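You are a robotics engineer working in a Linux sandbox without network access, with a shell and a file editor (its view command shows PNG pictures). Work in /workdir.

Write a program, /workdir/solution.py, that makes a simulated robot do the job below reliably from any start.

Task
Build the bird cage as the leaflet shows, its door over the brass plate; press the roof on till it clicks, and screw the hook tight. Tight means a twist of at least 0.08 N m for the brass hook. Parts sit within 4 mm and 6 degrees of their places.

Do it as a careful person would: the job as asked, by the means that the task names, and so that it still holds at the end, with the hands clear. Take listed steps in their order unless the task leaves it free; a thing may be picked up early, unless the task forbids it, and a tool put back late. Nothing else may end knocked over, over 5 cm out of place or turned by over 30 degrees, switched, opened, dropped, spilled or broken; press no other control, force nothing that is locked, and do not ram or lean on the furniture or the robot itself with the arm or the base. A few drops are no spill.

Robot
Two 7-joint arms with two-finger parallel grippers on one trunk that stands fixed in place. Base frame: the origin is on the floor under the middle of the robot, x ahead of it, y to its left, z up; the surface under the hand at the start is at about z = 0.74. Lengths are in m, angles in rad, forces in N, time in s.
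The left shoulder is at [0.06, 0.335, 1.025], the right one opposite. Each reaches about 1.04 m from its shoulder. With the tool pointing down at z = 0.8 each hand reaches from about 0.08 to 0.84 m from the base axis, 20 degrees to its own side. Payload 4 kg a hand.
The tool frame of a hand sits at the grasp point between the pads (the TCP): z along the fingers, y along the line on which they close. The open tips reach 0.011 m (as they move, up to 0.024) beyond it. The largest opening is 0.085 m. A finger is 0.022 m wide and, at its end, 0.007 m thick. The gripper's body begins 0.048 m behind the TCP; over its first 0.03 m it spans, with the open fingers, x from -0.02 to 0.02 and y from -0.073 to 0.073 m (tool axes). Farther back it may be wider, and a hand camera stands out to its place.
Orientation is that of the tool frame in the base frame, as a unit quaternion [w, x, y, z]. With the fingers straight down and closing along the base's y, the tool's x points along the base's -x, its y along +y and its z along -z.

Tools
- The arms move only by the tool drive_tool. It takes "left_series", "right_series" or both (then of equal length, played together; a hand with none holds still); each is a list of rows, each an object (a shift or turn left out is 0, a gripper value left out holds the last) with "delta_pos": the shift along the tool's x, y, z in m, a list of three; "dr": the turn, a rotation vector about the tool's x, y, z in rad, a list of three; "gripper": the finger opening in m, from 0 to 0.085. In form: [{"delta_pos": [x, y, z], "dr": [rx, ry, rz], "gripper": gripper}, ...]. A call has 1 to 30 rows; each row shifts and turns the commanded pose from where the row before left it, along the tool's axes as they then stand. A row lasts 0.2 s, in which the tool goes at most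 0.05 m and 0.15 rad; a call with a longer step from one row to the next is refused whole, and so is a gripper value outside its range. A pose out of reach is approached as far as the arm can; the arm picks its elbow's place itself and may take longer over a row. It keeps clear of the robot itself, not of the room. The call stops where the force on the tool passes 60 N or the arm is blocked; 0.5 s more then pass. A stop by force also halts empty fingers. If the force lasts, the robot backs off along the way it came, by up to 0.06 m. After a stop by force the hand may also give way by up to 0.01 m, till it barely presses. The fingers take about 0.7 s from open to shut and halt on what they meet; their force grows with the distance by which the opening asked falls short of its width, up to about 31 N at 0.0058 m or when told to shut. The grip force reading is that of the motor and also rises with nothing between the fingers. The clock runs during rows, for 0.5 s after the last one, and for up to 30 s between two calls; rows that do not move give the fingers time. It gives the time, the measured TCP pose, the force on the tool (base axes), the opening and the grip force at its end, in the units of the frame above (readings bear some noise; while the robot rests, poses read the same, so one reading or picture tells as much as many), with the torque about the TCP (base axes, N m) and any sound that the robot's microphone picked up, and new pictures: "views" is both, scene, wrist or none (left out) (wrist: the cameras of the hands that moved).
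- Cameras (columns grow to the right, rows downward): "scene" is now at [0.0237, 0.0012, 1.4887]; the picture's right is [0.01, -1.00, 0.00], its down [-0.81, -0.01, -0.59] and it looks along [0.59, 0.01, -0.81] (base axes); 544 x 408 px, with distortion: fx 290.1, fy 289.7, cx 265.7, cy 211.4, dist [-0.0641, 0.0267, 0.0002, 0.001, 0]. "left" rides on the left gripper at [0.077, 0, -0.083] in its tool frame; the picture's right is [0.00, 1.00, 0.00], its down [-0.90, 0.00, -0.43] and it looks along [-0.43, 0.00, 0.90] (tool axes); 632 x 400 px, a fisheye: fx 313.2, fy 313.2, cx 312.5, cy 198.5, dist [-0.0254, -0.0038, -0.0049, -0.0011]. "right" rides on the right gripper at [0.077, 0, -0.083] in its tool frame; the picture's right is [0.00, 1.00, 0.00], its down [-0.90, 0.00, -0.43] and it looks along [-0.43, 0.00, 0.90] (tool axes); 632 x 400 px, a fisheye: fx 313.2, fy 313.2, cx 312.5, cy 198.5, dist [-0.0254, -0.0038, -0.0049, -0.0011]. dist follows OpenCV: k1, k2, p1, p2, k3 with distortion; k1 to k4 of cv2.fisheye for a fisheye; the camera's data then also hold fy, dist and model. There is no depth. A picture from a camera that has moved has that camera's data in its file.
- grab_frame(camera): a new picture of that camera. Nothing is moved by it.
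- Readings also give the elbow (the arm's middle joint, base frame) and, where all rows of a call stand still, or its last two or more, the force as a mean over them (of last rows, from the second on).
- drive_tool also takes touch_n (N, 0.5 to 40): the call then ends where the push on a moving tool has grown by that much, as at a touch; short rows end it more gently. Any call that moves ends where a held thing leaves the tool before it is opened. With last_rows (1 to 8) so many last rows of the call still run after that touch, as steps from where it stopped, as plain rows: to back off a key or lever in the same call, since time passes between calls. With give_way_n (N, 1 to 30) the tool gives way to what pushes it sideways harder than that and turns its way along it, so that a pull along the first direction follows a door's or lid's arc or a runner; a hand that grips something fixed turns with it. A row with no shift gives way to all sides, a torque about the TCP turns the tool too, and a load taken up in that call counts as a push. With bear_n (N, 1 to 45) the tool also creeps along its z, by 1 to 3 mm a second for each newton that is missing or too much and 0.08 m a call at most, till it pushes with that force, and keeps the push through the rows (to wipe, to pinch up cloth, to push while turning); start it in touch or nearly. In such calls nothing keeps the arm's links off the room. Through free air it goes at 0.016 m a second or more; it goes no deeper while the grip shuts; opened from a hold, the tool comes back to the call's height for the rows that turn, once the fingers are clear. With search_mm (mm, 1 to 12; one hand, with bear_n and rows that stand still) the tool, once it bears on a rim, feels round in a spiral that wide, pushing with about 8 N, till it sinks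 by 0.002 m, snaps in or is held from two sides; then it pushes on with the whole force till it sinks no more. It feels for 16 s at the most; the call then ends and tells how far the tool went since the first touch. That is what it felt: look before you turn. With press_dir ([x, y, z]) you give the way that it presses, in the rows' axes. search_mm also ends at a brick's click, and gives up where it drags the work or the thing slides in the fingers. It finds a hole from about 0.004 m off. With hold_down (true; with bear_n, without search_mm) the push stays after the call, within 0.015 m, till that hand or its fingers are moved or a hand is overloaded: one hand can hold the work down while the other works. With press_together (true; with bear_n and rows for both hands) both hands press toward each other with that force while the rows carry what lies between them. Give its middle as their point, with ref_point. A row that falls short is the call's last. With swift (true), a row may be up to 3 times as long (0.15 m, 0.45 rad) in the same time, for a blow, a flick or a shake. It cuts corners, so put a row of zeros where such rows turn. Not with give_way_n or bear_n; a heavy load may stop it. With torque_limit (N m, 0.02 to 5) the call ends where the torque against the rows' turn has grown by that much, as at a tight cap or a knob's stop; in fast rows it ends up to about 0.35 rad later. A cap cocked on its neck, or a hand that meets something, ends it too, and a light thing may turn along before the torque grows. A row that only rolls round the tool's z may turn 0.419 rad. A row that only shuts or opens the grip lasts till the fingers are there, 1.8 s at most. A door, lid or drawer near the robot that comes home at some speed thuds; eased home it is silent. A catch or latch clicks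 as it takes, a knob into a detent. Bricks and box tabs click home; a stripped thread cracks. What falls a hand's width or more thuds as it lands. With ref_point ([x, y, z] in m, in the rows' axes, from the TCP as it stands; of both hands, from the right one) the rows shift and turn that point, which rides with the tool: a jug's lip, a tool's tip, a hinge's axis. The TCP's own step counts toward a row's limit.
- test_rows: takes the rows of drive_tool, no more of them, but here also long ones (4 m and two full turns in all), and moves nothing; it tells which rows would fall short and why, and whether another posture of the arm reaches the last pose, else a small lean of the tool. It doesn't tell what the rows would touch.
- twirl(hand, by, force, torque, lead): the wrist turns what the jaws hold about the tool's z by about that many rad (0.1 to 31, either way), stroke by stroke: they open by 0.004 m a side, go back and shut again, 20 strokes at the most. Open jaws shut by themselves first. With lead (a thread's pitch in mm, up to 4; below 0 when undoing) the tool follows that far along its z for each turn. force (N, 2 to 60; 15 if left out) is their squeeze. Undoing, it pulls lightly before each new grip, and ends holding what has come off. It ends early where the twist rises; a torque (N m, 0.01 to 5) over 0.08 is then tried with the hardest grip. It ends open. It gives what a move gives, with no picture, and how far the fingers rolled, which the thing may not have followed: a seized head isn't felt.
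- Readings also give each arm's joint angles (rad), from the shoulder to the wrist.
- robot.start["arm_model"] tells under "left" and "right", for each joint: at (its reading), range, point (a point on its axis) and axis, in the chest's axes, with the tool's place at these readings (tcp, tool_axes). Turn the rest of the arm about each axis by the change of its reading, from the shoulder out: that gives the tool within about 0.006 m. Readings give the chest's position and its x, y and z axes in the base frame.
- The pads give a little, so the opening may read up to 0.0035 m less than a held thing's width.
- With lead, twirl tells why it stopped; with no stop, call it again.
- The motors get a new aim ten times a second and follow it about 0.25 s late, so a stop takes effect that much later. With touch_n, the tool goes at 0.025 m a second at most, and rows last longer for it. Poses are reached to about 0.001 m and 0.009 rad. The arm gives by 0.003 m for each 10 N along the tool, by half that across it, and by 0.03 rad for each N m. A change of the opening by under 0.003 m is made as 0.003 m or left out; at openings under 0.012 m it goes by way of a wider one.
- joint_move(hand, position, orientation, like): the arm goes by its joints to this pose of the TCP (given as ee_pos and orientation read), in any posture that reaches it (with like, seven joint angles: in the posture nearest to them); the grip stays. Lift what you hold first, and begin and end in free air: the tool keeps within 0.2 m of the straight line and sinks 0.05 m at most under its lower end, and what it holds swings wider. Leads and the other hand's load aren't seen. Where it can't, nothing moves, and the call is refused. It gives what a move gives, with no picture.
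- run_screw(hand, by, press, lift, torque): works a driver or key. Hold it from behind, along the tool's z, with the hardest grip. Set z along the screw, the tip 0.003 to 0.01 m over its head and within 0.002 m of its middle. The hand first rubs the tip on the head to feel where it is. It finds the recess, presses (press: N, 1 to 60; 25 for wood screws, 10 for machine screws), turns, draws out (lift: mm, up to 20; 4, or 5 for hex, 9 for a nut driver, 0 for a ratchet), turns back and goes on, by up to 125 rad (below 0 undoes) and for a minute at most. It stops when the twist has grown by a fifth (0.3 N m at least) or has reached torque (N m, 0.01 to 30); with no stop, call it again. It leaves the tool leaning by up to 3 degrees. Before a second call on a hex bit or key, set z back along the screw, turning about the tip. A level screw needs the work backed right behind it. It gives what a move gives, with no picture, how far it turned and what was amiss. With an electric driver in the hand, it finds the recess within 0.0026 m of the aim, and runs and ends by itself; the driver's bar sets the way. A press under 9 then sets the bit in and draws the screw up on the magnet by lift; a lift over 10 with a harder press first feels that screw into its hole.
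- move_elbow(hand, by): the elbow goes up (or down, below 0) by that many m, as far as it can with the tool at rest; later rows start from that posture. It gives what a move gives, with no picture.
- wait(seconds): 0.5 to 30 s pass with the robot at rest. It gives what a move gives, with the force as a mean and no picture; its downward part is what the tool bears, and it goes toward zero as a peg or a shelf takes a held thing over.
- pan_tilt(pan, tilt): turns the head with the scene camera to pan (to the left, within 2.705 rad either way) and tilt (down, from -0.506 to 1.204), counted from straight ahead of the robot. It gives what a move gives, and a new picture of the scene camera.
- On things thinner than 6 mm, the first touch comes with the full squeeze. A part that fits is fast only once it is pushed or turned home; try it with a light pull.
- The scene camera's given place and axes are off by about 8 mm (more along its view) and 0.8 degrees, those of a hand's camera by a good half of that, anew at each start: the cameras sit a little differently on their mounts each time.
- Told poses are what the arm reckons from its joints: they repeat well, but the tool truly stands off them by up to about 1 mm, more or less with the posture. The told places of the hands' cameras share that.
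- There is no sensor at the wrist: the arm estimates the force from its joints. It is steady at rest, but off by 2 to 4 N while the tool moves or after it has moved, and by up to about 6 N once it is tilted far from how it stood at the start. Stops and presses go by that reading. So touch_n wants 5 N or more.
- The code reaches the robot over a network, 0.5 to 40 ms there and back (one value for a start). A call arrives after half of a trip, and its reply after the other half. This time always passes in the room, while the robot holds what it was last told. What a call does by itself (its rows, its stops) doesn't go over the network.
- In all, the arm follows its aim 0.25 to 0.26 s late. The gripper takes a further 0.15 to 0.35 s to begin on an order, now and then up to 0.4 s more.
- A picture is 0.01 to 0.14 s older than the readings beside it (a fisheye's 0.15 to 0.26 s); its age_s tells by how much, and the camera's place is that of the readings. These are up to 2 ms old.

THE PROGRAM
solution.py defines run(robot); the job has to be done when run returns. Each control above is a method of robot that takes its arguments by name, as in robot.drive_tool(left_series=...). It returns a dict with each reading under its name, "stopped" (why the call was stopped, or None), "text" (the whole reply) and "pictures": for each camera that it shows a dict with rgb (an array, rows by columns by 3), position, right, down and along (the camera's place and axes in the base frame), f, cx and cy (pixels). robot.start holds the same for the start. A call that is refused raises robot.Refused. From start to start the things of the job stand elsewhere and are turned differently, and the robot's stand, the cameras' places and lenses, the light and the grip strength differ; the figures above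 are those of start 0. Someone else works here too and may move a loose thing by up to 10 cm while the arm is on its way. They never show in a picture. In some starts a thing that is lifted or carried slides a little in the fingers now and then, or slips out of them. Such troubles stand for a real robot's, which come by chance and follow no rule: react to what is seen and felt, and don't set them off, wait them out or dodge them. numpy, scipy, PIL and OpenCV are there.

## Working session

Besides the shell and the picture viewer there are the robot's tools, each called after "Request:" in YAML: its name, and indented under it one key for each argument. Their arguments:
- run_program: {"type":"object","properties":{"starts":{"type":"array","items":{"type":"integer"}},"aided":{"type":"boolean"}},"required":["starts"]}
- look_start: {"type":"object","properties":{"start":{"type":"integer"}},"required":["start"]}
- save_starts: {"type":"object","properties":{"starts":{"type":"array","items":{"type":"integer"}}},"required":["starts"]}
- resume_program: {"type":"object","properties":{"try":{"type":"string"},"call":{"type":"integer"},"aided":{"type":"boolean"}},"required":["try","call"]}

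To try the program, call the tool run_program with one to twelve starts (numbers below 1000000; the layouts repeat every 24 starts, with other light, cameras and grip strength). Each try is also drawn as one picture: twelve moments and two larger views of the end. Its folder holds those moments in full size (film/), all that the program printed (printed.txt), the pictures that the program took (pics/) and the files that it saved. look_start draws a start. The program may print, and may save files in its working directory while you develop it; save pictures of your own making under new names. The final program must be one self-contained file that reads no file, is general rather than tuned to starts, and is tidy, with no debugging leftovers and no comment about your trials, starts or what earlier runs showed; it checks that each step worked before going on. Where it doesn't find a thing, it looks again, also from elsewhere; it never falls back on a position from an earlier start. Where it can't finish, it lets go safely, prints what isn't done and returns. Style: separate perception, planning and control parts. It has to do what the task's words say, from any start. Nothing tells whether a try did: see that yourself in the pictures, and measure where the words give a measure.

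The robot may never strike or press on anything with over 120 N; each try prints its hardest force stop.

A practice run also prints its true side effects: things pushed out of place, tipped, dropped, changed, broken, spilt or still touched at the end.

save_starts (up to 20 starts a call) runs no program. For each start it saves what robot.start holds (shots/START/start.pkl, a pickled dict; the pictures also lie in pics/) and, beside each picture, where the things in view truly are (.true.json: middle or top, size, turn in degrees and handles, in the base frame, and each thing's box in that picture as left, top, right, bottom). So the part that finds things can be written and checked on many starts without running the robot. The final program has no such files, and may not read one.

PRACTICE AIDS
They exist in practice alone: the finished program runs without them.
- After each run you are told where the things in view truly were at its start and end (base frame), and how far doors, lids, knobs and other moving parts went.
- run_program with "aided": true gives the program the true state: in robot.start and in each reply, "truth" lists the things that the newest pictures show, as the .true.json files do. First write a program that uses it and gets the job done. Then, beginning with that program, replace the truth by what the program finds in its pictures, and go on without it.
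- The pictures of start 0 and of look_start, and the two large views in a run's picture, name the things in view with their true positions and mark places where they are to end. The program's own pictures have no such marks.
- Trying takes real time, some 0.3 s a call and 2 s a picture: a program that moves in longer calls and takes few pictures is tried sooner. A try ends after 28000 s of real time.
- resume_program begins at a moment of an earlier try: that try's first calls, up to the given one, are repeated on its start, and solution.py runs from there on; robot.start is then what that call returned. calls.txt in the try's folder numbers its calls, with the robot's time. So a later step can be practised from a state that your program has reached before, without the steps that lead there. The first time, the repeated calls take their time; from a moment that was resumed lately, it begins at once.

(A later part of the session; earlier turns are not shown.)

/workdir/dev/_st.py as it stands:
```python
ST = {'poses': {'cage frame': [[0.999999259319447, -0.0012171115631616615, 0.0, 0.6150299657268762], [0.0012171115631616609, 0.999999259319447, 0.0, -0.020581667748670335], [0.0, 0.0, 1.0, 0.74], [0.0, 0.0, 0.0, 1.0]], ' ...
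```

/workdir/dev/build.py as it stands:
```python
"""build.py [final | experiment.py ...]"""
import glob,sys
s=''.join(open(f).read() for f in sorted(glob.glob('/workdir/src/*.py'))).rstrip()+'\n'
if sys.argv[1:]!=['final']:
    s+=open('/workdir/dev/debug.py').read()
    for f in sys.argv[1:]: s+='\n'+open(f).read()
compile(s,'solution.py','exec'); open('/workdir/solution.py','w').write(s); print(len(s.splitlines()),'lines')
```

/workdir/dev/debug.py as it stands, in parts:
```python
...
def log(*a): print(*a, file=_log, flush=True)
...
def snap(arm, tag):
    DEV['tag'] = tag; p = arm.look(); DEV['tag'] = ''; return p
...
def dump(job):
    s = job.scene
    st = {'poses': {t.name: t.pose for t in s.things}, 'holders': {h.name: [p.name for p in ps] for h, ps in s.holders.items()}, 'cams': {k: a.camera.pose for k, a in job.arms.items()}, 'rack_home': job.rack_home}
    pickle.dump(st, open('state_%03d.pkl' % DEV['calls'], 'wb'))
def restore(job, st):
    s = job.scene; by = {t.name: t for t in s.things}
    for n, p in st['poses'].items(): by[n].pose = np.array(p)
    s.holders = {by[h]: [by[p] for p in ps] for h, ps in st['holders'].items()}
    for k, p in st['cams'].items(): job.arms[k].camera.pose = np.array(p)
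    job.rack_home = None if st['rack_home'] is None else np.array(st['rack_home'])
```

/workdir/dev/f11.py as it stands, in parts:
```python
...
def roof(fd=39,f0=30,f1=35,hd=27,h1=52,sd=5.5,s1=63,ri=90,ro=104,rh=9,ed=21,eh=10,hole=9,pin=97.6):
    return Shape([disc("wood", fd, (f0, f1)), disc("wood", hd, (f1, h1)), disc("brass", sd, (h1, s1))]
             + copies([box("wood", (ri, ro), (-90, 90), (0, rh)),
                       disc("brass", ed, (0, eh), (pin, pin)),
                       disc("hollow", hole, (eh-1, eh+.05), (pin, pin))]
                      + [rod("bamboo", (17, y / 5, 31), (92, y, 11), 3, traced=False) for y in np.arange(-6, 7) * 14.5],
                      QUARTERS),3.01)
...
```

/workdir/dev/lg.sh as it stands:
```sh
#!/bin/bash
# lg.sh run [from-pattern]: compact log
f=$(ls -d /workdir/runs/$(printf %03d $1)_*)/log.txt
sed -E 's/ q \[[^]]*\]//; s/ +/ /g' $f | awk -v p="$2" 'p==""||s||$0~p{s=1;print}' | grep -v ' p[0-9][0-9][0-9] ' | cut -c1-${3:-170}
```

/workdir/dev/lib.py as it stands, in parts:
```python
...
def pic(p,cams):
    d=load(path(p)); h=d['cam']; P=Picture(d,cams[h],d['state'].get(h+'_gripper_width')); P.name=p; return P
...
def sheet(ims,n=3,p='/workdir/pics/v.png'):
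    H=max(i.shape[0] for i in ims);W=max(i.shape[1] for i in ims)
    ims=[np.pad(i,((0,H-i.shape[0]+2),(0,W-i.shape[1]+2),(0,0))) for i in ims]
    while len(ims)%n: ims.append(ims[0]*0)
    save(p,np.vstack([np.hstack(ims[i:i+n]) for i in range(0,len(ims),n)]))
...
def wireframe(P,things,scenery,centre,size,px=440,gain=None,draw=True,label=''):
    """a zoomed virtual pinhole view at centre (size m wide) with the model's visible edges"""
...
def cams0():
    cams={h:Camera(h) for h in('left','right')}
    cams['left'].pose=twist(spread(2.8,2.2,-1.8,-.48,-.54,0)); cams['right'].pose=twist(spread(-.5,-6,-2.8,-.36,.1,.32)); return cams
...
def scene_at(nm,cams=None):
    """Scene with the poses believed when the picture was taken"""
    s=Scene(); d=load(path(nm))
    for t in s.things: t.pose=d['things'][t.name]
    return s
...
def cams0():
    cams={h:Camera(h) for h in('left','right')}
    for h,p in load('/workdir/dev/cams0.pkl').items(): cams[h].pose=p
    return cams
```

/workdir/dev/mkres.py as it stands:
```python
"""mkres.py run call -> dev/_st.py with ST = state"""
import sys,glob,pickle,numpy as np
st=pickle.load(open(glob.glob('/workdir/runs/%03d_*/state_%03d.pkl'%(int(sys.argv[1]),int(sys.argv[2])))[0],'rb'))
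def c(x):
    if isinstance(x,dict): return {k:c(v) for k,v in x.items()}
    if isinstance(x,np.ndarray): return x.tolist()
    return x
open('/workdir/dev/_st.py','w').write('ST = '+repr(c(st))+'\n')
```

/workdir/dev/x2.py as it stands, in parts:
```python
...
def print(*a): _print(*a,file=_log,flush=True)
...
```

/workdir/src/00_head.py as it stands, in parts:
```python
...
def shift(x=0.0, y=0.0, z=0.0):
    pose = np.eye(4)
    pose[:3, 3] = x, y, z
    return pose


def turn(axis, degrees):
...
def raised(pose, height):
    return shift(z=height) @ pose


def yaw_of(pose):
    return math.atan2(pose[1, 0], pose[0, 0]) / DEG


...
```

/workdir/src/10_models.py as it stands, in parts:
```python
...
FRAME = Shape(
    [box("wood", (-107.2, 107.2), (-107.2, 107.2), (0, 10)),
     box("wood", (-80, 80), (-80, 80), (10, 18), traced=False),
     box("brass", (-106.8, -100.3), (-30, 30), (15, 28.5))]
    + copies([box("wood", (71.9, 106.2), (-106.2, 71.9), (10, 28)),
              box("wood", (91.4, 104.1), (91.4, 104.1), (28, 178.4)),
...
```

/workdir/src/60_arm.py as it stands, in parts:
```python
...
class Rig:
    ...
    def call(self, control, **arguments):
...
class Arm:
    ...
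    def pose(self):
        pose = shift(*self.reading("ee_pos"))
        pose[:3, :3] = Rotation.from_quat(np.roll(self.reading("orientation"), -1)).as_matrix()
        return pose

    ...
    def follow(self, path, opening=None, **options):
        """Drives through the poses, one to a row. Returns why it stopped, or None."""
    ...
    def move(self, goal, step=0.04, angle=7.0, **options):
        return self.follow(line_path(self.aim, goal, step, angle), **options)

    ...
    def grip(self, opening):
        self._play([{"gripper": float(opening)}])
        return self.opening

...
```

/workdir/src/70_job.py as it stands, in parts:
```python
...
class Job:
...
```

View /workdir/pics/v.png

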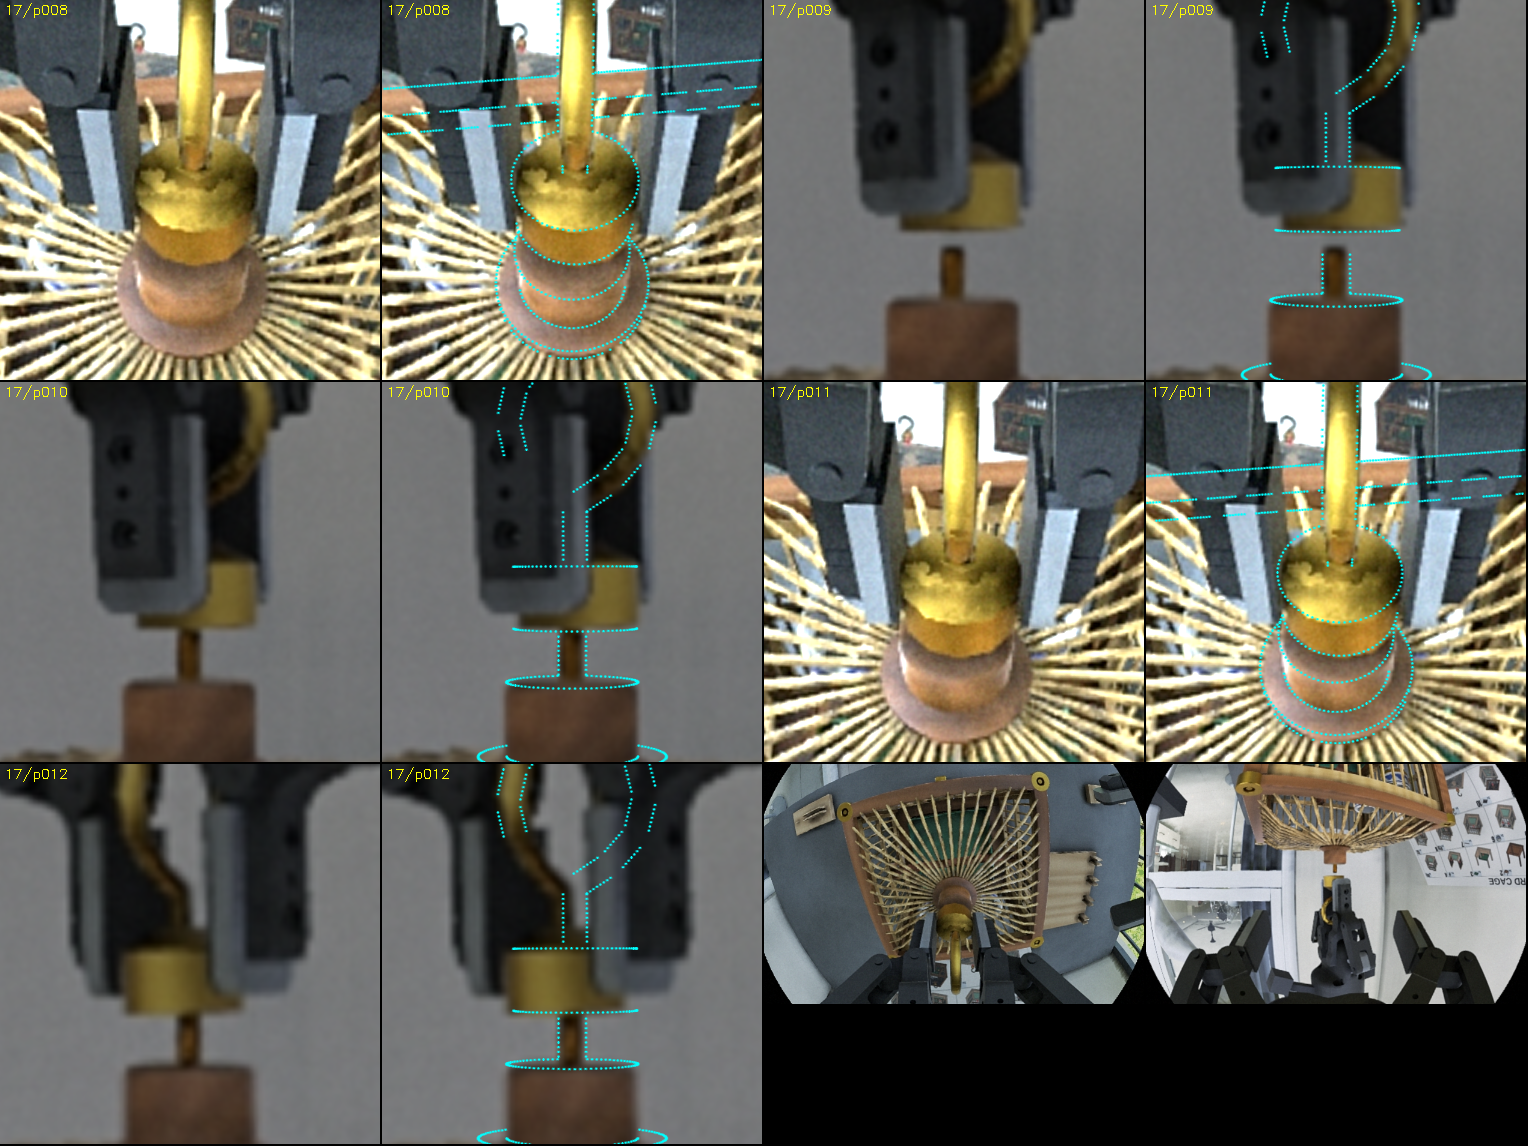

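```bash
cd /workdir && python3 dev/mkres.py 17 54
cat > dev/e9.py <<'E'
def run(robot):
    job = Job(robot); restore(job, ST)
    try:
        arm = job.arms['right']; helper = job.arms['left']
        def rest(tag):
            r = job.rig.call('wait', seconds=0.5); log('     ', tag, r['right_ee_pos'], r['right_contact_force'], r['right_torque'])
        def roll(deg, n, **o): return arm.follow([arm.aim @ turn('z', deg * (j + 1) / n) for j in range(n)], **o)
        roll(150, 10, torque_limit=0.3); rest('turned')
        for k in range(10):
            arm.grip(0.05); rest('open'); snap(helper, 's%d' % k)
            roll(-180, 8); rest('back')
            arm.move(raised(arm.aim, -0.0005))
            arm.grip(0); rest('shut')
            st = roll(180, 12, torque_limit=0.3); rest('turned')
            if st: break
        snap(helper, 'turned')
    except Trouble as e:
        print('TROUBLE', e); log('TROUBLE', e)
    dump(job)
E
python3 dev/build.py dev/truth.py dev/aid.py dev/_st.py dev/e9.py; tail -1 runs/017_start0/calls.txt
```

```text
1616 lines
541 946.4 s grab_frame
```

Request:
resume_program:
  try: "017_start0"
  call: 543
  aided: true

```text
refused: call: 1 to 541 in that try
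```

```bash
cd /workdir && cat runs/018_start0/log.txt | grep -v 'drive 1 \|drive 8' | cut -c1-200; cat runs/018_start0/printed.txt
```

```text
cat: runs/018_start0/log.txt: No such file or directory
cat: runs/018_start0/printed.txt: No such file or directory
```

Request:
resume_program:
  try: "017_start0"
  call: 541
  aided: true

```text
start 0: the program ran to its end; ended at 1093 s after 103 calls; force stops 0; side effects: cage roof is still touched; picture: runs/018_start0/film.png
truly, at the start (base frame, m): side grille middle [0.72, 0.22, 0.832], turned -92.0 degrees; side grille middle [0.775, 0.218, 0.832], turned -92.0 degrees; back grille middle [0.844, 0.216, 0.832], turned -92.0 degrees; front grille middle [0.659, 0.222, 0.832], turned -92.0 degrees; sliding door middle [0.466, -0.299, 0.794], turned -90.0 degrees; floor pan middle [0.557, 0.195, 0.751], turned -89.0 degrees; wooden perch middle [0.511, 0.378, 0.772], turned -86.0 degrees; seed cup middle [0.48, -0.171, 0.755], turned -105.0 degrees; seed cup middle [0.55, -0.269, 0.755], turned -101.0 degrees; cage roof middle [0.728, -0.295, 0.771], turned -78.0 degrees; brass hook middle [0.476, -0.369, 0.79], turned 0.0 degrees; door holder middle [0.475, -0.324, 0.761], turned -90.0 degrees; perch holder middle [0.511, 0.378, 0.757], turned -86.0 degrees; cage frame middle [0.615, -0.02, 0.834], turned -90.0 degrees
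truly, at the end (base frame, m): side grille middle [0.615, -0.108, 0.844], turned 0.0 degrees; side grille middle [0.615, 0.069, 0.844], turned -180.0 degrees; back grille middle [0.69, -0.02, 0.844], turned 90.0 degrees; front grille middle [0.515, -0.02, 0.844], turned -90.0 degrees; sliding door middle [0.505, -0.019, 0.822], turned -89.0 degrees; floor pan middle [0.616, -0.02, 0.769], turned -90.0 degrees; wooden perch middle [0.615, -0.019, 0.846], turned -90.0 degrees; seed cup middle [0.684, 0.024, 0.857], turned 160.0 degrees; seed cup middle [0.685, -0.062, 0.857], turned 142.0 degrees; cage roof middle [0.615, -0.02, 0.952], turned -90.0 degrees; brass hook middle [0.592, -0.096, 0.948], turned 9.0 degrees; cage frame middle [0.615, -0.02, 0.834], turned -90.0 degrees; grille holder middle [0.751, 0.218, 0.765], turned -93.0 degrees; perch holder middle [0.51, 0.378, 0.757], turned -86.0 degrees; cage leaflet middle [0.993, -0.059, 0.873], turned -88.0 degrees; door holder middle [0.476, -0.324, 0.761], turned -90.0 degrees
```

```bash
cd /workdir && cat runs/018_start0/log.txt | grep -v 'drive 1 \|drive 8' | cut -c1-200; cat runs/018_start0/printed.txt
```

```text
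  #1 r drive 10 {'torque_limit': 0.3} [0.616, -0.0218, 1.0107] F [1.0, -0.8, 4.5] [-0.11, 0.27, -0.14] w 0.026 q [ 0.62  0.92  0.49  0.57 -0.4   1.74 -1.73] ey -0.14 t 949.9
      turned [0.616, -0.0218, 1.0107] [1.2, -1.0, 4.2] [-0.09, 0.29, -0.17]
      open [0.6158, -0.0221, 1.0098] [1.4, -0.6, 2.1] [-0.2, 0.25, -0.19]
  #6 p000 left s0
      back [0.616, -0.0216, 1.01] [0.5, -0.8, 1.4] [-0.14, 0.18, -0.07]
      shut [0.6158, -0.0217, 1.0093] [0.6, -1.0, 1.8] [-0.08, 0.18, -0.05]
  #12 r drive 12 {'torque_limit': 0.3} [0.6155, -0.0216, 1.0099] F [1.8, -0.6, 1.1] [0.02, 0.4, 0.06] w 0.0 q [ 0.62  0.92  0.51  0.57 -0.43  1.74 -1.72] ey -0.14 t 965.6
      turned [0.6157, -0.0218, 1.0094] [2.1, -0.9, 0.9] [0.04, 0.48, 0.04]
      open [0.6155, -0.0217, 1.0089] [2.0, -0.7, 0.6] [0.07, 0.55, -0.11]
  #17 p001 left s1
      back [0.6156, -0.022, 1.009] [1.2, -0.4, 0.7] [-0.2, 0.47, -0.07]
      shut [0.6156, -0.022, 1.0091] [1.3, -0.3, 0.7] [-0.21, 0.48, -0.07]
  #23 r drive 12 {'torque_limit': 0.3} [0.6151, -0.0215, 1.0085] F [1.1, -0.5, 1.6] [-0.18, 0.32, 0.02] w 0.0 q [ 0.59  0.9   0.34  0.58 -0.28  1.71 -1.77] ey -0.15 t 981.3
      turned [0.6151, -0.0216, 1.0087] [1.2, -0.4, 1.5] [-0.17, 0.36, 0.02]
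      open [0.6151, -0.0216, 1.0087] [1.2, -0.5, 1.6] [-0.16, 0.35, 0.03]
  #28 p002 left s2
      back [0.6155, -0.0217, 1.0085] [0.4, 0.2, 0.1] [-0.14, 0.31, -0.15]
      shut [0.6156, -0.0217, 1.0087] [0.3, 0.2, 0.2] [-0.11, 0.29, -0.17]
  #34 r drive 12 {'torque_limit': 0.3} [0.6149, -0.0217, 1.0078] F [0.5, 0.6, 1.0] [-0.35, 0.11, 0.03] w 0.0 q [ 0.58  0.9   0.31  0.59 -0.26  1.7  -1.77] ey -0.15 t 999.5
      turned [0.6149, -0.0217, 1.0078] [0.7, 0.6, 1.1] [-0.35, 0.15, 0.03]
      open [0.6149, -0.0217, 1.0078] [0.5, 0.5, 1.0] [-0.34, 0.11, 0.02]
  #39 p003 left s3
      back [0.6154, -0.0213, 1.0077] [0.5, -0.3, 0.8] [-0.07, 0.37, 0.0]
      shut [0.6154, -0.0212, 1.0076] [0.7, -0.2, 0.7] [-0.08, 0.37, 0.02]
  #45 r drive 12 {'torque_limit': 0.3} [0.6151, -0.0214, 1.0071] F [1.5, -1.3, 1.8] [-0.13, 0.36, -0.03] w 0.0 q [ 0.63  0.91  0.51  0.59 -0.42  1.72 -1.72] ey -0.14 t 1015.1
      turned [0.6152, -0.0217, 1.0075] [1.4, -1.2, 1.9] [-0.15, 0.36, -0.02]
      open [0.6152, -0.0217, 1.0074] [1.5, -1.2, 1.8] [-0.15, 0.37, -0.03]
  #50 p004 left s4
      back [0.6152, -0.0216, 1.0073] [-0.6, -1.1, 1.4] [-0.17, -0.07, -0.05]
      shut [0.6152, -0.0216, 1.0075] [-0.6, -0.9, 1.5] [-0.17, -0.07, -0.04]
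  #56 r drive 12 {'torque_limit': 0.3} [0.6149, -0.0216, 1.0075] F [1.2, -0.2, 0.5] [-0.2, 0.43, 0.06] w 0.0 q [ 0.63  0.91  0.51  0.6  -0.42  1.72 -1.72] ey -0.14 t 1030.7
      turned [0.6149, -0.0217, 1.0075] [1.1, 0.2, 0.4] [-0.22, 0.4, 0.1]
      open [0.6154, -0.0217, 1.0075] [1.2, -0.4, 0.9] [-0.11, 0.42, 0.07]
  #61 p005 left s5
      back [0.616, -0.0216, 1.0073] [1.6, -0.7, 2.8] [-0.11, 0.28, -0.03]
      shut [0.6151, -0.0219, 1.0067] [1.1, -0.1, 3.1] [-0.22, 0.29, -0.04]
  #67 r drive 12 {'torque_limit': 0.3} [0.6155, -0.0214, 1.0067] F [1.5, -0.3, 1.6] [-0.04, 0.36, -0.12] w 0.0 q [ 0.63  0.91  0.51  0.59 -0.42  1.72 -1.72] ey -0.14 t 1046.3
      turned [0.6156, -0.0216, 1.0069] [1.4, -0.2, 1.4] [-0.04, 0.33, -0.12]
      open [0.6156, -0.0216, 1.0069] [1.5, -0.2, 1.2] [-0.03, 0.36, -0.12]
  #72 p006 left s6
      back [0.6155, -0.0219, 1.0067] [0.2, 0.1, 1.9] [-0.37, 0.12, 0.02]
      shut [0.6155, -0.0219, 1.0068] [0.0, 0.2, 2.2] [-0.45, 0.15, -0.04]
  #78 r drive 12 {'torque_limit': 0.3} [0.6155, -0.022, 1.0068] F [1.2, -0.3, 3.1] [-0.25, 0.33, -0.08] w 0.0 q [ 0.63  0.91  0.51  0.59 -0.42  1.72 -1.72] ey -0.14 t 1061.8
      turned [0.6155, -0.022, 1.0068] [1.3, -0.3, 3.4] [-0.25, 0.35, -0.08]
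      open [0.6154, -0.022, 1.0066] [1.1, -0.4, 0.4] [-0.24, 0.41, -0.2]
  #83 p007 left s7
      back [0.6158, -0.0219, 1.0062] [1.5, 0.2, 2.1] [-0.19, 0.42, -0.06]
      shut [0.6158, -0.0219, 1.0067] [1.8, -0.3, 3.8] [-0.11, 0.45, -0.05]
  #89 r drive 12 {'torque_limit': 0.3} [0.615, -0.0216, 1.0067] F [1.5, -0.1, 4.0] [-0.11, 0.33, -0.15] w 0.0 q [ 0.63  0.92  0.52  0.59 -0.43  1.72 -1.72] ey -0.14 t 1077.6
      turned [0.615, -0.0215, 1.0067] [1.6, -0.1, 4.4] [-0.12, 0.36, -0.16]
      open [0.6151, -0.0217, 1.0057] [0.3, -0.2, 1.4] [-0.28, 0.25, -0.38]
  #94 p008 left s8
      back [0.6154, -0.0215, 1.0061] [1.5, -0.7, 0.1] [-0.2, 0.33, -0.08]
      shut [0.6155, -0.0218, 1.0048] [0.7, -0.7, 0.1] [-0.15, 0.31, -0.09]
  #100 r drive 12 {'torque_limit': 0.3} [0.6157, -0.0213, 1.0067] F [0.2, -0.8, 2.0] [0.05, 0.18, -0.28] w 0.0 q [ 0.49  0.9  -0.02  0.58 -0.01  1.69  0.54] ey -0.18 t 1091.5
      >> stopped in row 3 (right hand): the held thing left the tool; the commanded pose is now the measured one
      turned [0.6157, -0.0213, 1.0067] [0.4, -0.8, 1.9] [0.04, 0.2, -0.27]
  #103 p009 left turned
```

```bash
cd /workdir
head -16 runs/018_start0/log.txt | cut -c1-220; cat > /tmp/a.py <<'E'
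exec(open('/workdir/dev/lib.py').read())
cams=cams0()
ims=[]
for n in ('17/p012','18/p000','18/p001','18/p009'):
    P=pic(n,cams); s=scene_at(n)
    ims.append(wireframe(P,[],[],s.roof.pose[:3,3]+(0,0,.06),.2,380,draw=0))
    print(n,[t for t in P.data['truth'] if 'hook' in t['name']])
sheet(ims,4)
E
python3 /tmp/a.py
```

```text
  #1 r drive 10 {'torque_limit': 0.3} [0.616, -0.0218, 1.0107] F [1.0, -0.8, 4.5] [-0.11, 0.27, -0.14] w 0.026 q [ 0.62  0.92  0.49  0.57 -0.4   1.74 -1.73] ey -0.14 t 949.9
      turned [0.616, -0.0218, 1.0107] [1.2, -1.0, 4.2] [-0.09, 0.29, -0.17]
  #3 r drive 1  [0.6158, -0.0221, 1.0095] F [1.3, -0.6, 2.1] [-0.2, 0.22, -0.2] w 0.05 q [ 0.62  0.92  0.49  0.57 -0.4   1.73 -1.73] ey -0.14 t 952.0
      open [0.6158, -0.0221, 1.0098] [1.4, -0.6, 2.1] [-0.2, 0.25, -0.19]
  #6 p000 left s0
  #7 r drive 8  [0.6156, -0.0222, 1.0096] F [0.8, -0.5, 1.1] [-0.18, 0.27, -0.06] w 0.05 q [ 0.39  0.93 -0.41  0.54  0.3   1.72  1.17] ey -0.21 t 957.6
      back [0.616, -0.0216, 1.01] [0.5, -0.8, 1.4] [-0.14, 0.18, -0.07]
  #9 r drive 1  [0.6158, -0.0217, 1.0092] F [0.6, -0.8, 2.0] [-0.12, 0.18, -0.04] w 0.05 q [ 0.39  0.93 -0.41  0.55  0.3   1.72  1.17] ey -0.21 t 959.4
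  #10 r drive 1  [0.6158, -0.0217, 1.0093] F [0.5, -0.8, 1.8] [-0.1, 0.16, -0.06] w 0.0 q [ 0.39  0.93 -0.41  0.55  0.3   1.72  1.17] ey -0.21 t 961.1
      shut [0.6158, -0.0217, 1.0093] [0.6, -1.0, 1.8] [-0.08, 0.18, -0.05]
  #12 r drive 12 {'torque_limit': 0.3} [0.6155, -0.0216, 1.0099] F [1.8, -0.6, 1.1] [0.02, 0.4, 0.06] w 0.0 q [ 0.62  0.92  0.51  0.57 -0.43  1.74 -1.72] ey -0.14 t 965.6
      turned [0.6157, -0.0218, 1.0094] [2.1, -0.9, 0.9] [0.04, 0.48, 0.04]
  #14 r drive 1  [0.6155, -0.0217, 1.0089] F [2.1, -0.8, 0.6] [0.08, 0.54, -0.1] w 0.0504 q [ 0.62  0.92  0.51  0.56 -0.42  1.74 -1.72] ey -0.14 t 968.0
      open [0.6155, -0.0217, 1.0089] [2.0, -0.7, 0.6] [0.07, 0.55, -0.11]
  #17 p001 left s1
  #18 r drive 8  [0.616, -0.0224, 1.01] F [1.3, 0.0, 0.3] [-0.28, 0.53, -0.07] w 0.0504 q [ 0.41  0.93 -0.36  0.55  0.27  1.72  1.19] ey -0.20 t 973.5
17/p012 [{'name': 'brass hook', 'centre': [0.617, -0.019, 1.014], 'size': [0.038, 0.026, 0.063], 'yaw': 75.0, 'tilt': 2, 'foot_top_z': [0.982, 1.047]}]
18/p000 [{'name': 'brass hook', 'centre': [0.592, -0.096, 0.948], 'size': [0.038, 0.026, 0.063], 'yaw': 9.0, 'tilt': 123, 'foot_top_z': [0.919, 0.977]}]
18/p001 [{'name': 'brass hook', 'centre': [0.592, -0.096, 0.948], 'size': [0.038, 0.026, 0.063], 'yaw': 9.0, 'tilt': 123, 'foot_top_z': [0.919, 0.977]}]
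18/p009 [{'name': 'brass hook', 'centre': [0.592, -0.096, 0.948], 'size': [0.038, 0.026, 0.063], 'yaw': 9.0, 'tilt': 123, 'foot_top_z': [0.919, 0.977]}]
```

View /workdir/pics/v.png

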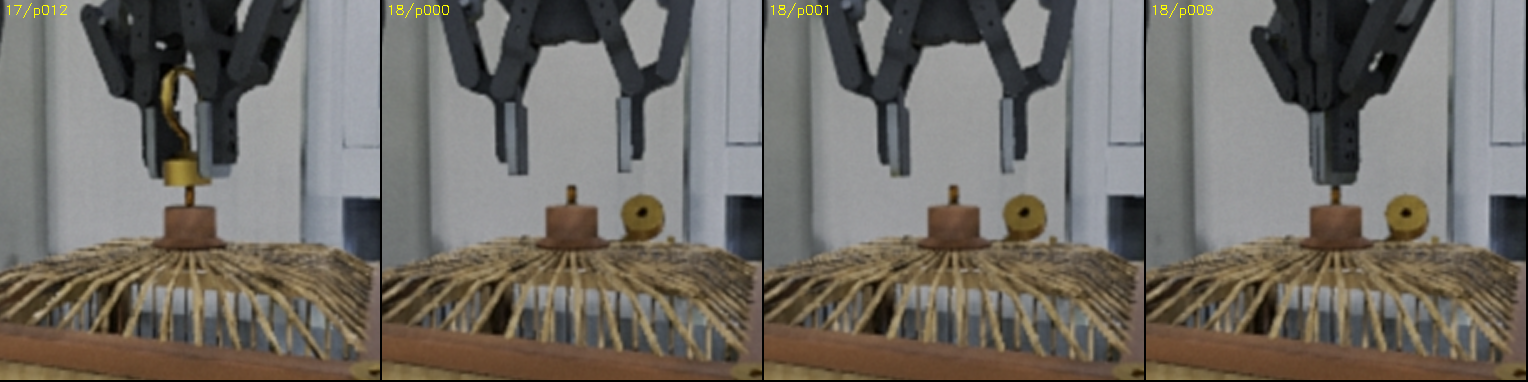

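```bash
cd /workdir && sed -n '523,530p' runs/017_start0/calls.txt
cat > dev/e9.py <<'E'
def run(robot):
    job = Job(robot); restore(job, ST)
    try:
        arm = job.arms['right']; helper = job.arms['left']
        def rest(tag):
            r = job.rig.call('wait', seconds=0.5); log('     ', tag, r['right_ee_pos'], r['right_contact_force'], r['right_torque'], [t for t in job.rig.call('grab_frame', camera='left')['truth'] if 'hook' in t['name']])
        def roll(deg, n, **o): return arm.follow([arm.aim @ turn('z', deg * (j + 1) / n) for j in range(n)], **o)
        rest('start')
        arm.move(raised(arm.aim, -0.002))
        arm.follow([arm.aim] * 5, bear_n=8, search_mm=3); rest('searched')
        arm.move(raised(arm.aim, -0.004), 0.001, touch_n=5); rest('touched')
        helper.move(helper.aim @ shift(z=-0.06))
        for k in range(3):
            roll(90, 6, bear_n=6); rest('turned')
        arm.move(raised(arm.aim, 0.003), 0.0005, touch_n=5); rest('pulled')
    except Trouble as e:
        print('TROUBLE', e); log('TROUBLE', e)
    dump(job)
E
python3 dev/build.py dev/truth.py dev/aid.py dev/_st.py dev/e9.py
```

```text
523 928.9 s grab_frame
524 929.9 s wait
525 929.9 s grab_frame
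526 932.4 s drive_tool
527 934.4 s drive_tool
528 935.4 s wait
529 935.4 s grab_frame
530 936.5 s wait
1615 lines
```

Request:
resume_program:
  try: "017_start0"
  call: 526
  aided: true

```text
start 0: the program ran to its end; ended at 971 s after 22 calls; force stops 0; side effects: cage hook is still touched; picture: runs/019_start0/film.png
truly, at the start (base frame, m): side grille middle [0.72, 0.22, 0.832], turned -92.0 degrees; side grille middle [0.775, 0.218, 0.832], turned -92.0 degrees; back grille middle [0.844, 0.216, 0.832], turned -92.0 degrees; front grille middle [0.659, 0.222, 0.832], turned -92.0 degrees; sliding door middle [0.466, -0.299, 0.794], turned -90.0 degrees; floor pan middle [0.557, 0.195, 0.751], turned -89.0 degrees; wooden perch middle [0.511, 0.378, 0.772], turned -86.0 degrees; seed cup middle [0.48, -0.171, 0.755], turned -105.0 degrees; seed cup middle [0.55, -0.269, 0.755], turned -101.0 degrees; cage roof middle [0.728, -0.295, 0.771], turned -78.0 degrees; brass hook middle [0.476, -0.369, 0.79], turned 0.0 degrees; door holder middle [0.475, -0.324, 0.761], turned -90.0 degrees; perch holder middle [0.511, 0.378, 0.757], turned -86.0 degrees; cage frame middle [0.615, -0.02, 0.834], turned -90.0 degrees
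truly, at the end (base frame, m): side grille middle [0.613, -0.106, 0.844], turned -1.0 degrees; side grille middle [0.615, 0.071, 0.844], turned 179.0 degrees; back grille middle [0.688, -0.018, 0.844], turned 89.0 degrees; front grille middle [0.514, -0.016, 0.844], turned -91.0 degrees; sliding door middle [0.504, -0.016, 0.822], turned -90.0 degrees; floor pan middle [0.615, -0.018, 0.769], turned -91.0 degrees; wooden perch middle [0.614, -0.017, 0.846], turned -91.0 degrees; seed cup middle [0.684, 0.025, 0.857], turned 159.0 degrees; seed cup middle [0.683, -0.061, 0.857], turned 141.0 degrees; cage roof middle [0.614, -0.018, 0.952], turned -91.0 degrees; brass hook middle [0.614, -0.018, 1.009], turned -94.0 degrees; cage frame middle [0.614, -0.018, 0.835], turned -91.0 degrees; grille holder middle [0.751, 0.218, 0.765], turned -93.0 degrees; perch holder middle [0.51, 0.378, 0.757], turned -86.0 degrees; cage leaflet middle [0.993, -0.059, 0.873], turned -88.0 degrees; door holder middle [0.476, -0.324, 0.761], turned -90.0 degrees
```

```bash
cd /workdir && dev/lg.sh 19 '' 400; cat runs/019_start0/printed.txt
```

```text
 start [0.6159, -0.0207, 1.0148] [1.3, -0.7, 1.6] [-0.11, 0.42, -0.11] [{'name': 'brass hook', 'centre': [0.615, -0.02, 1.019], 'size': [0.038, 0.026, 0.063], 'yaw': 173.0, 'tilt': 2, 'foot_top_z': [0.987, 1.051]}]
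 #3 r drive 1 [0.6159, -0.0205, 1.0123] F [1.3, -0.8, 1.7] [-0.1, 0.43, -0.07] w 0.026 ey -0.21 t 934.0
 #4 r drive 5 {'bear_n': 8, 'search_mm': 3} [0.6168, -0.0204, 1.0048] F [2.2, -2.5, 8.1] [-0.26, 0.29, -0.15] w 0.026 ey -0.21 t 951.7
 >> the right tool went since the first touch: [0.0003, 0.0, -0.0009]
 searched [0.6168, -0.0204, 1.0048] [2.0, -2.6, 8.0] [-0.23, 0.25, -0.17] [{'name': 'brass hook', 'centre': [0.615, -0.02, 1.01], 'size': [0.038, 0.026, 0.063], 'yaw': 174.0, 'tilt': 0, 'foot_top_z': [0.978, 1.042]}]
 #7 r drive 4 {'touch_n': 5} [0.6167, -0.0204, 1.0048] F [0.4, -2.5, 1.5] [-0.17, 0.22, -0.14] w 0.026 ey -0.21 t 954.4
 >> stopped in row 4 (right hand): the force on the tool changed by as much as was asked; the commanded pose now lies on the row's line, as far along as the tool got
 touched [0.6167, -0.0203, 1.0048] [-0.5, -4.4, 1.6] [-0.15, 0.22, -0.12] [{'name': 'brass hook', 'centre': [0.615, -0.02, 1.01], 'size': [0.038, 0.026, 0.063], 'yaw': 174.0, 'tilt': 0, 'foot_top_z': [0.978, 1.042]}]
 #10 l drive 2 [0.5537, 0.1448, 1.0519] F [2.3, -0.7, 2.5] [0.2, 0.27, -0.3] w 0.0853 ey 0.42 t 956.3
 #11 r drive 6 {'bear_n': 6} [0.6144, -0.0199, 1.0044] F [-5.7, -5.6, 5.3] [-0.07, 0.02, -0.01] w 0.026 ey -0.20 t 959.2
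 turned [0.6143, -0.0199, 1.0044] [-5.9, -5.6, 5.7] [-0.09, 0.04, 0.0] [{'name': 'brass hook', 'centre': [0.614, -0.018, 1.01], 'size': [0.038, 0.026, 0.063], 'yaw': 84.0, 'tilt': 0, 'foot_top_z': [0.978, 1.042]}]
 #14 r drive 6 {'bear_n': 6} [0.6141, -0.0184, 1.0042] F [-5.8, -3.8, 5.1] [-0.18, 0.55, -0.01] w 0.026 ey -0.18 t 963.1
 turned [0.6139, -0.0184, 1.0041] [-6.6, -4.0, 4.8] [-0.18, 0.42, -0.01] [{'name': 'brass hook', 'centre': [0.615, -0.018, 1.01], 'size': [0.038, 0.026, 0.063], 'yaw': -5.0, 'tilt': 0, 'foot_top_z': [0.978, 1.042]}]
 #17 r drive 6 {'bear_n': 6} [0.6148, -0.0175, 1.0034] F [-4.6, -2.2, 4.7] [-0.12, -0.02, -0.02] w 0.026 ey -0.16 t 967.0
 turned [0.6147, -0.0175, 1.0034] [-4.4, -2.0, 4.3] [-0.15, -0.03, -0.02] [{'name': 'brass hook', 'centre': [0.614, -0.018, 1.01], 'size': [0.038, 0.026, 0.063], 'yaw': -94.0, 'tilt': 0, 'foot_top_z': [0.978, 1.041]}]
 #20 r drive 6 {'touch_n': 5} [0.6146, -0.0175, 1.0033] F [-3.4, -1.4, 1.0] [-0.18, 0.15, 0.02] w 0.026 ey -0.16 t 969.7
 pulled [0.6146, -0.0175, 1.0033] [-3.3, -1.2, 0.9] [-0.21, 0.14, 0.03] [{'name': 'brass hook', 'centre': [0.614, -0.018, 1.009], 'size': [0.038, 0.026, 0.063], 'yaw': -94.0, 'tilt': 0, 'foot_top_z': [0.978, 1.041]}]
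```

```bash
cd /workdir
tail -1 runs/019_start0/calls.txt
cat > dev/e9.py <<'E'
def run(robot):
    job = Job(robot); restore(job, ST)
    try:
        arm = job.arms['right']; helper = job.arms['left']
        def rest(tag):
            r = job.rig.call('wait', seconds=0.5); log('     ', tag, r['right_ee_pos'], r['right_contact_force'], r['right_torque'], [t for t in job.rig.call('grab_frame', camera='left')['truth'] if 'hook' in t['name'] or 'frame' in t['name']])
        for by in (3, 6, 15, 25):
            r = job.rig.call('twirl', hand='right', by=by, force=15, torque=0.12, lead=1.0); log(r['text']); rest('twirled')
    except Trouble as e:
        print('TROUBLE', e); log('TROUBLE', e)
E
python3 dev/build.py dev/truth.py dev/aid.py dev/_st.py dev/e9.py
```

```text
548 970.7 s grab_frame
1607 lines
```

Request:
resume_program:
  try: "019_start0"
  call: 548
  aided: true

```text
start 0: the program ran to its end; ended at 1154 s after 12 calls; force stops 0; side effects: none; picture: runs/020_start0/film.png
truly, at the start (base frame, m): side grille middle [0.72, 0.22, 0.832], turned -92.0 degrees; side grille middle [0.775, 0.218, 0.832], turned -92.0 degrees; back grille middle [0.844, 0.216, 0.832], turned -92.0 degrees; front grille middle [0.659, 0.222, 0.832], turned -92.0 degrees; sliding door middle [0.466, -0.299, 0.794], turned -90.0 degrees; floor pan middle [0.557, 0.195, 0.751], turned -89.0 degrees; wooden perch middle [0.511, 0.378, 0.772], turned -86.0 degrees; seed cup middle [0.48, -0.171, 0.755], turned -105.0 degrees; seed cup middle [0.55, -0.269, 0.755], turned -101.0 degrees; cage roof middle [0.728, -0.295, 0.771], turned -78.0 degrees; brass hook middle [0.476, -0.369, 0.79], turned 0.0 degrees; door holder middle [0.475,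 -0.324, 0.761], turned -90.0 degrees; perch holder middle [0.511, 0.378, 0.757], turned -86.0 degrees; cage frame middle [0.615, -0.02, 0.834], turned -90.0 degrees
truly, at the end (base frame, m): side grille middle [0.611, -0.104, 0.844], turned -1.0 degrees; side grille middle [0.613, 0.073, 0.844], turned 179.0 degrees; back grille middle [0.687, -0.017, 0.844], turned 89.0 degrees; front grille middle [0.512, -0.014, 0.844], turned -91.0 degrees; sliding door middle [0.502, -0.014, 0.822], turned -90.0 degrees; floor pan middle [0.613, -0.016, 0.769], turned -91.0 degrees; wooden perch middle [0.612, -0.015, 0.846], turned -91.0 degrees; seed cup middle [0.682, 0.027, 0.857], turned 159.0 degrees; seed cup middle [0.681, -0.059, 0.857], turned 141.0 degrees; cage roof middle [0.612, -0.016, 0.952], turned -91.0 degrees; brass hook middle [0.612, -0.016, 1.004], turned 179.0 degrees; cage frame middle [0.612, -0.016, 0.834], turned -91.0 degrees; grille holder middle [0.751, 0.218, 0.765], turned -93.0 degrees; perch holder middle [0.51, 0.378, 0.757], turned -86.0 degrees; cage leaflet middle [0.993, -0.059, 0.873], turned -88.0 degrees; door holder middle [0.476, -0.324, 0.761], turned -90.0 degrees
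```

```bash
cd /workdir && grep -v '^left_\|^right_[oejc]\|^chest\|^head\|^truth' runs/020_start0/log.txt | cut -c1-520; cat runs/020_start0/printed.txt
```

```text
  #1 r twirl 0 {'by': 3, 'force': 15, 'torque': 0.12, 'lead': 1.0} [0.6121, -0.017, 1.0025] F [0.1, -0.6, 1.0] [-0.01, 0.13, 0.06] w 0.0397 q [ 0.55  0.9   0.19  0.6  -0.18  1.68 -2.01] ey -0.16 t 994.7
      >> fingers rolled: 3.002 | strokes: 3
time: 994.7
right_mean force: [-0.02, -0.4, 0.86]
right_torque: [-0.01, 0.13, 0.06]
right_gripper_width: 0.0397
right_gripper_force: 0.0
fingers rolled: 3.002
strokes: 3
  #3 p000 left 
      twirled [0.6121, -0.017, 1.0026] [0.1, -0.5, 0.9] [-0.02, 0.12, 0.06] [{'name': 'brass hook', 'centre': [0.612, -0.016, 1.009], 'size': [0.038, 0.026, 0.063], 'yaw': 75.0, 'tilt': 0, 'foot_top_z': [0.977, 1.04]}, {'name': 'cage frame', 'centre': [0.612, -0.016, 0.834], 'size': [0.216, 0.216, 0.189], 'yaw': -91.0, 'tilt': 0, 'foot_top_z': [0.74, 0.929]}]
  #4 r twirl 0 {'by': 6, 'force': 15, 'torque': 0.12, 'lead': 1.0} [0.611, -0.0167, 1.0026] F [1.0, 0.4, 2.1] [-0.11, 0.22, -0.04] w 0.038 q [ 0.55  0.89  0.17  0.62 -0.17  1.66 -1.74] ey -0.16 t 1027.9
      >> fingers rolled: 6.004 | strokes: 3
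time: 1027.9
right_mean force: [1.29, 0.33, 1.99]
right_torque: [-0.11, 0.22, -0.04]
right_gripper_width: 0.038
right_gripper_force: 0.0
fingers rolled: 6.004
strokes: 3
  #6 p001 left 
      twirled [0.611, -0.0167, 1.0027] [1.0, 0.2, 2.3] [-0.09, 0.23, -0.05] [{'name': 'brass hook', 'centre': [0.612, -0.016, 1.008], 'size': [0.038, 0.026, 0.063], 'yaw': 86.0, 'tilt': 0, 'foot_top_z': [0.976, 1.039]}, {'name': 'cage frame', 'centre': [0.612, -0.016, 0.834], 'size': [0.216, 0.216, 0.189], 'yaw': -91.0, 'tilt': 0, 'foot_top_z': [0.74, 0.929]}]
  #7 r twirl 0 {'by': 15, 'force': 15, 'torque': 0.12, 'lead': 1.0} [0.6119, -0.0165, 1.0011] F [1.3, 0.9, -0.1] [-0.34, 0.34, -0.15] w 0.038 q [ 0.62  0.88  0.38  0.66 -0.32  1.65 -2.73] ey -0.15 t 1089.4
      >> fingers rolled: 13.614 | strokes: 5
time: 1089.4
right_mean force: [1.23, 0.77, 0.04]
right_torque: [-0.34, 0.34, -0.15]
right_gripper_width: 0.038
right_gripper_force: 0.1
fingers rolled: 13.614
strokes: 5
  #9 p002 left 
      twirled [0.6119, -0.0165, 1.0012] [1.3, 0.9, 0.1] [-0.34, 0.34, -0.13] [{'name': 'brass hook', 'centre': [0.612, -0.016, 1.006], 'size': [0.038, 0.026, 0.063], 'yaw': 25.0, 'tilt': 0, 'foot_top_z': [0.974, 1.037]}, {'name': 'cage frame', 'centre': [0.612, -0.016, 0.834], 'size': [0.216, 0.216, 0.189], 'yaw': -91.0, 'tilt': 0, 'foot_top_z': [0.74, 0.929]}]
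  #10 r twirl 0 {'by': 25, 'force': 15, 'torque': 0.12, 'lead': 1.0} [0.6117, -0.0169, 1.0006] F [2.5, -0.1, 0.8] [-0.22, 0.56, 0.06] w 0.038 q [ 0.47  0.88 -0.08  0.64  0.02  1.63 -0.17] ey -0.19 t 1153.2
      >> fingers rolled: 9.652 | strokes: 6 | stopped: the twist at the wrist rose to the torque asked for
time: 1153.2
right_mean force: [2.52, -0.09, 0.76]
right_torque: [-0.22, 0.56, 0.06]
right_gripper_width: 0.038
right_gripper_force: 0.1
fingers rolled: 9.652
strokes: 6
stopped: the twist at the wrist rose to the torque asked for
  #12 p003 left 
      twirled [0.6117, -0.0169, 1.0006] [2.5, -0.1, 0.9] [-0.2, 0.58, 0.04] [{'name': 'brass hook', 'centre': [0.612, -0.016, 1.004], 'size': [0.038, 0.026, 0.063], 'yaw': 179.0, 'tilt': 0, 'foot_top_z': [0.972, 1.036]}, {'name': 'cage frame', 'centre': [0.612, -0.016, 0.834], 'size': [0.216, 0.216, 0.189], 'yaw': -91.0, 'tilt': 0, 'foot_top_z': [0.74, 0.929]}]
```

```bash
cd /workdir
tail -1 runs/020_start0/calls.txt
cat > dev/e9.py <<'E'
def run(robot):
    job = Job(robot); restore(job, ST)
    try:
        arm = job.arms['right']; helper = job.arms['left']
        def rest(tag):
            r = job.rig.call('wait', seconds=0.5); T = job.rig.call('grab_frame', camera='left')['truth']
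            log('@', tag, 'yaw %.1f' % yaw_of(arm.pose), r['right_contact_force'], r['right_torque'], r['right_gripper_width'], [(t['yaw'], t['centre']) for t in T if 'hook' in t['name'] or 'frame' in t['name']])
        rest('open'); arm.grip(0); rest('shut')
        for k in range(32):
            arm.follow([arm.aim @ turn('z', 1.5 if k < 20 else 4)] * 1); rest(k)
    except Trouble as e:
        print('TROUBLE', e); log('TROUBLE', e)
E
python3 dev/build.py dev/truth.py dev/aid.py dev/_st.py dev/e9.py
```

```text
560 1154.2 s grab_frame
1609 lines
```

Request:
resume_program:
  try: "020_start0"
  call: 560
  aided: true

```text
start 0: the program ran to its end; ended at 1213 s after 101 calls; force stops 0; side effects: cage hook is still touched; picture: runs/021_start0/film.png
truly, at the start (base frame, m): side grille middle [0.72, 0.22, 0.832], turned -92.0 degrees; side grille middle [0.775, 0.218, 0.832], turned -92.0 degrees; back grille middle [0.844, 0.216, 0.832], turned -92.0 degrees; front grille middle [0.659, 0.222, 0.832], turned -92.0 degrees; sliding door middle [0.466, -0.299, 0.794], turned -90.0 degrees; floor pan middle [0.557, 0.195, 0.751], turned -89.0 degrees; wooden perch middle [0.511, 0.378, 0.772], turned -86.0 degrees; seed cup middle [0.48, -0.171, 0.755], turned -105.0 degrees; seed cup middle [0.55, -0.269, 0.755], turned -101.0 degrees; cage roof middle [0.728, -0.295, 0.771], turned -78.0 degrees; brass hook middle [0.476, -0.369, 0.79], turned 0.0 degrees; door holder middle [0.475, -0.324, 0.761], turned -90.0 degrees; perch holder middle [0.511, 0.378, 0.757], turned -86.0 degrees; cage frame middle [0.615, -0.02, 0.834], turned -90.0 degrees
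truly, at the end (base frame, m): side grille middle [0.609, -0.104, 0.844], turned -2.0 degrees; side grille middle [0.615, 0.073, 0.844], turned 178.0 degrees; back grille middle [0.686, -0.018, 0.844], turned 88.0 degrees; front grille middle [0.512, -0.012, 0.844], turned -92.0 degrees; sliding door middle [0.502, -0.012, 0.822], turned -91.0 degrees; floor pan middle [0.613, -0.017, 0.769], turned -92.0 degrees; wooden perch middle [0.612, -0.015, 0.846], turned -92.0 degrees; seed cup middle [0.682, 0.025, 0.857], turned 158.0 degrees; seed cup middle [0.68, -0.06, 0.857], turned 140.0 degrees; cage roof middle [0.612, -0.016, 0.952], turned -92.0 degrees; brass hook middle [0.612, -0.016, 1.004], turned 171.0 degrees; cage frame middle [0.612, -0.016, 0.834], turned -92.0 degrees; grille holder middle [0.751, 0.218, 0.765], turned -93.0 degrees; perch holder middle [0.51, 0.378, 0.757], turned -86.0 degrees; cage leaflet middle [0.993, -0.059, 0.873], turned -88.0 degrees; door holder middle [0.476, -0.324, 0.761], turned -90.0 degrees
```

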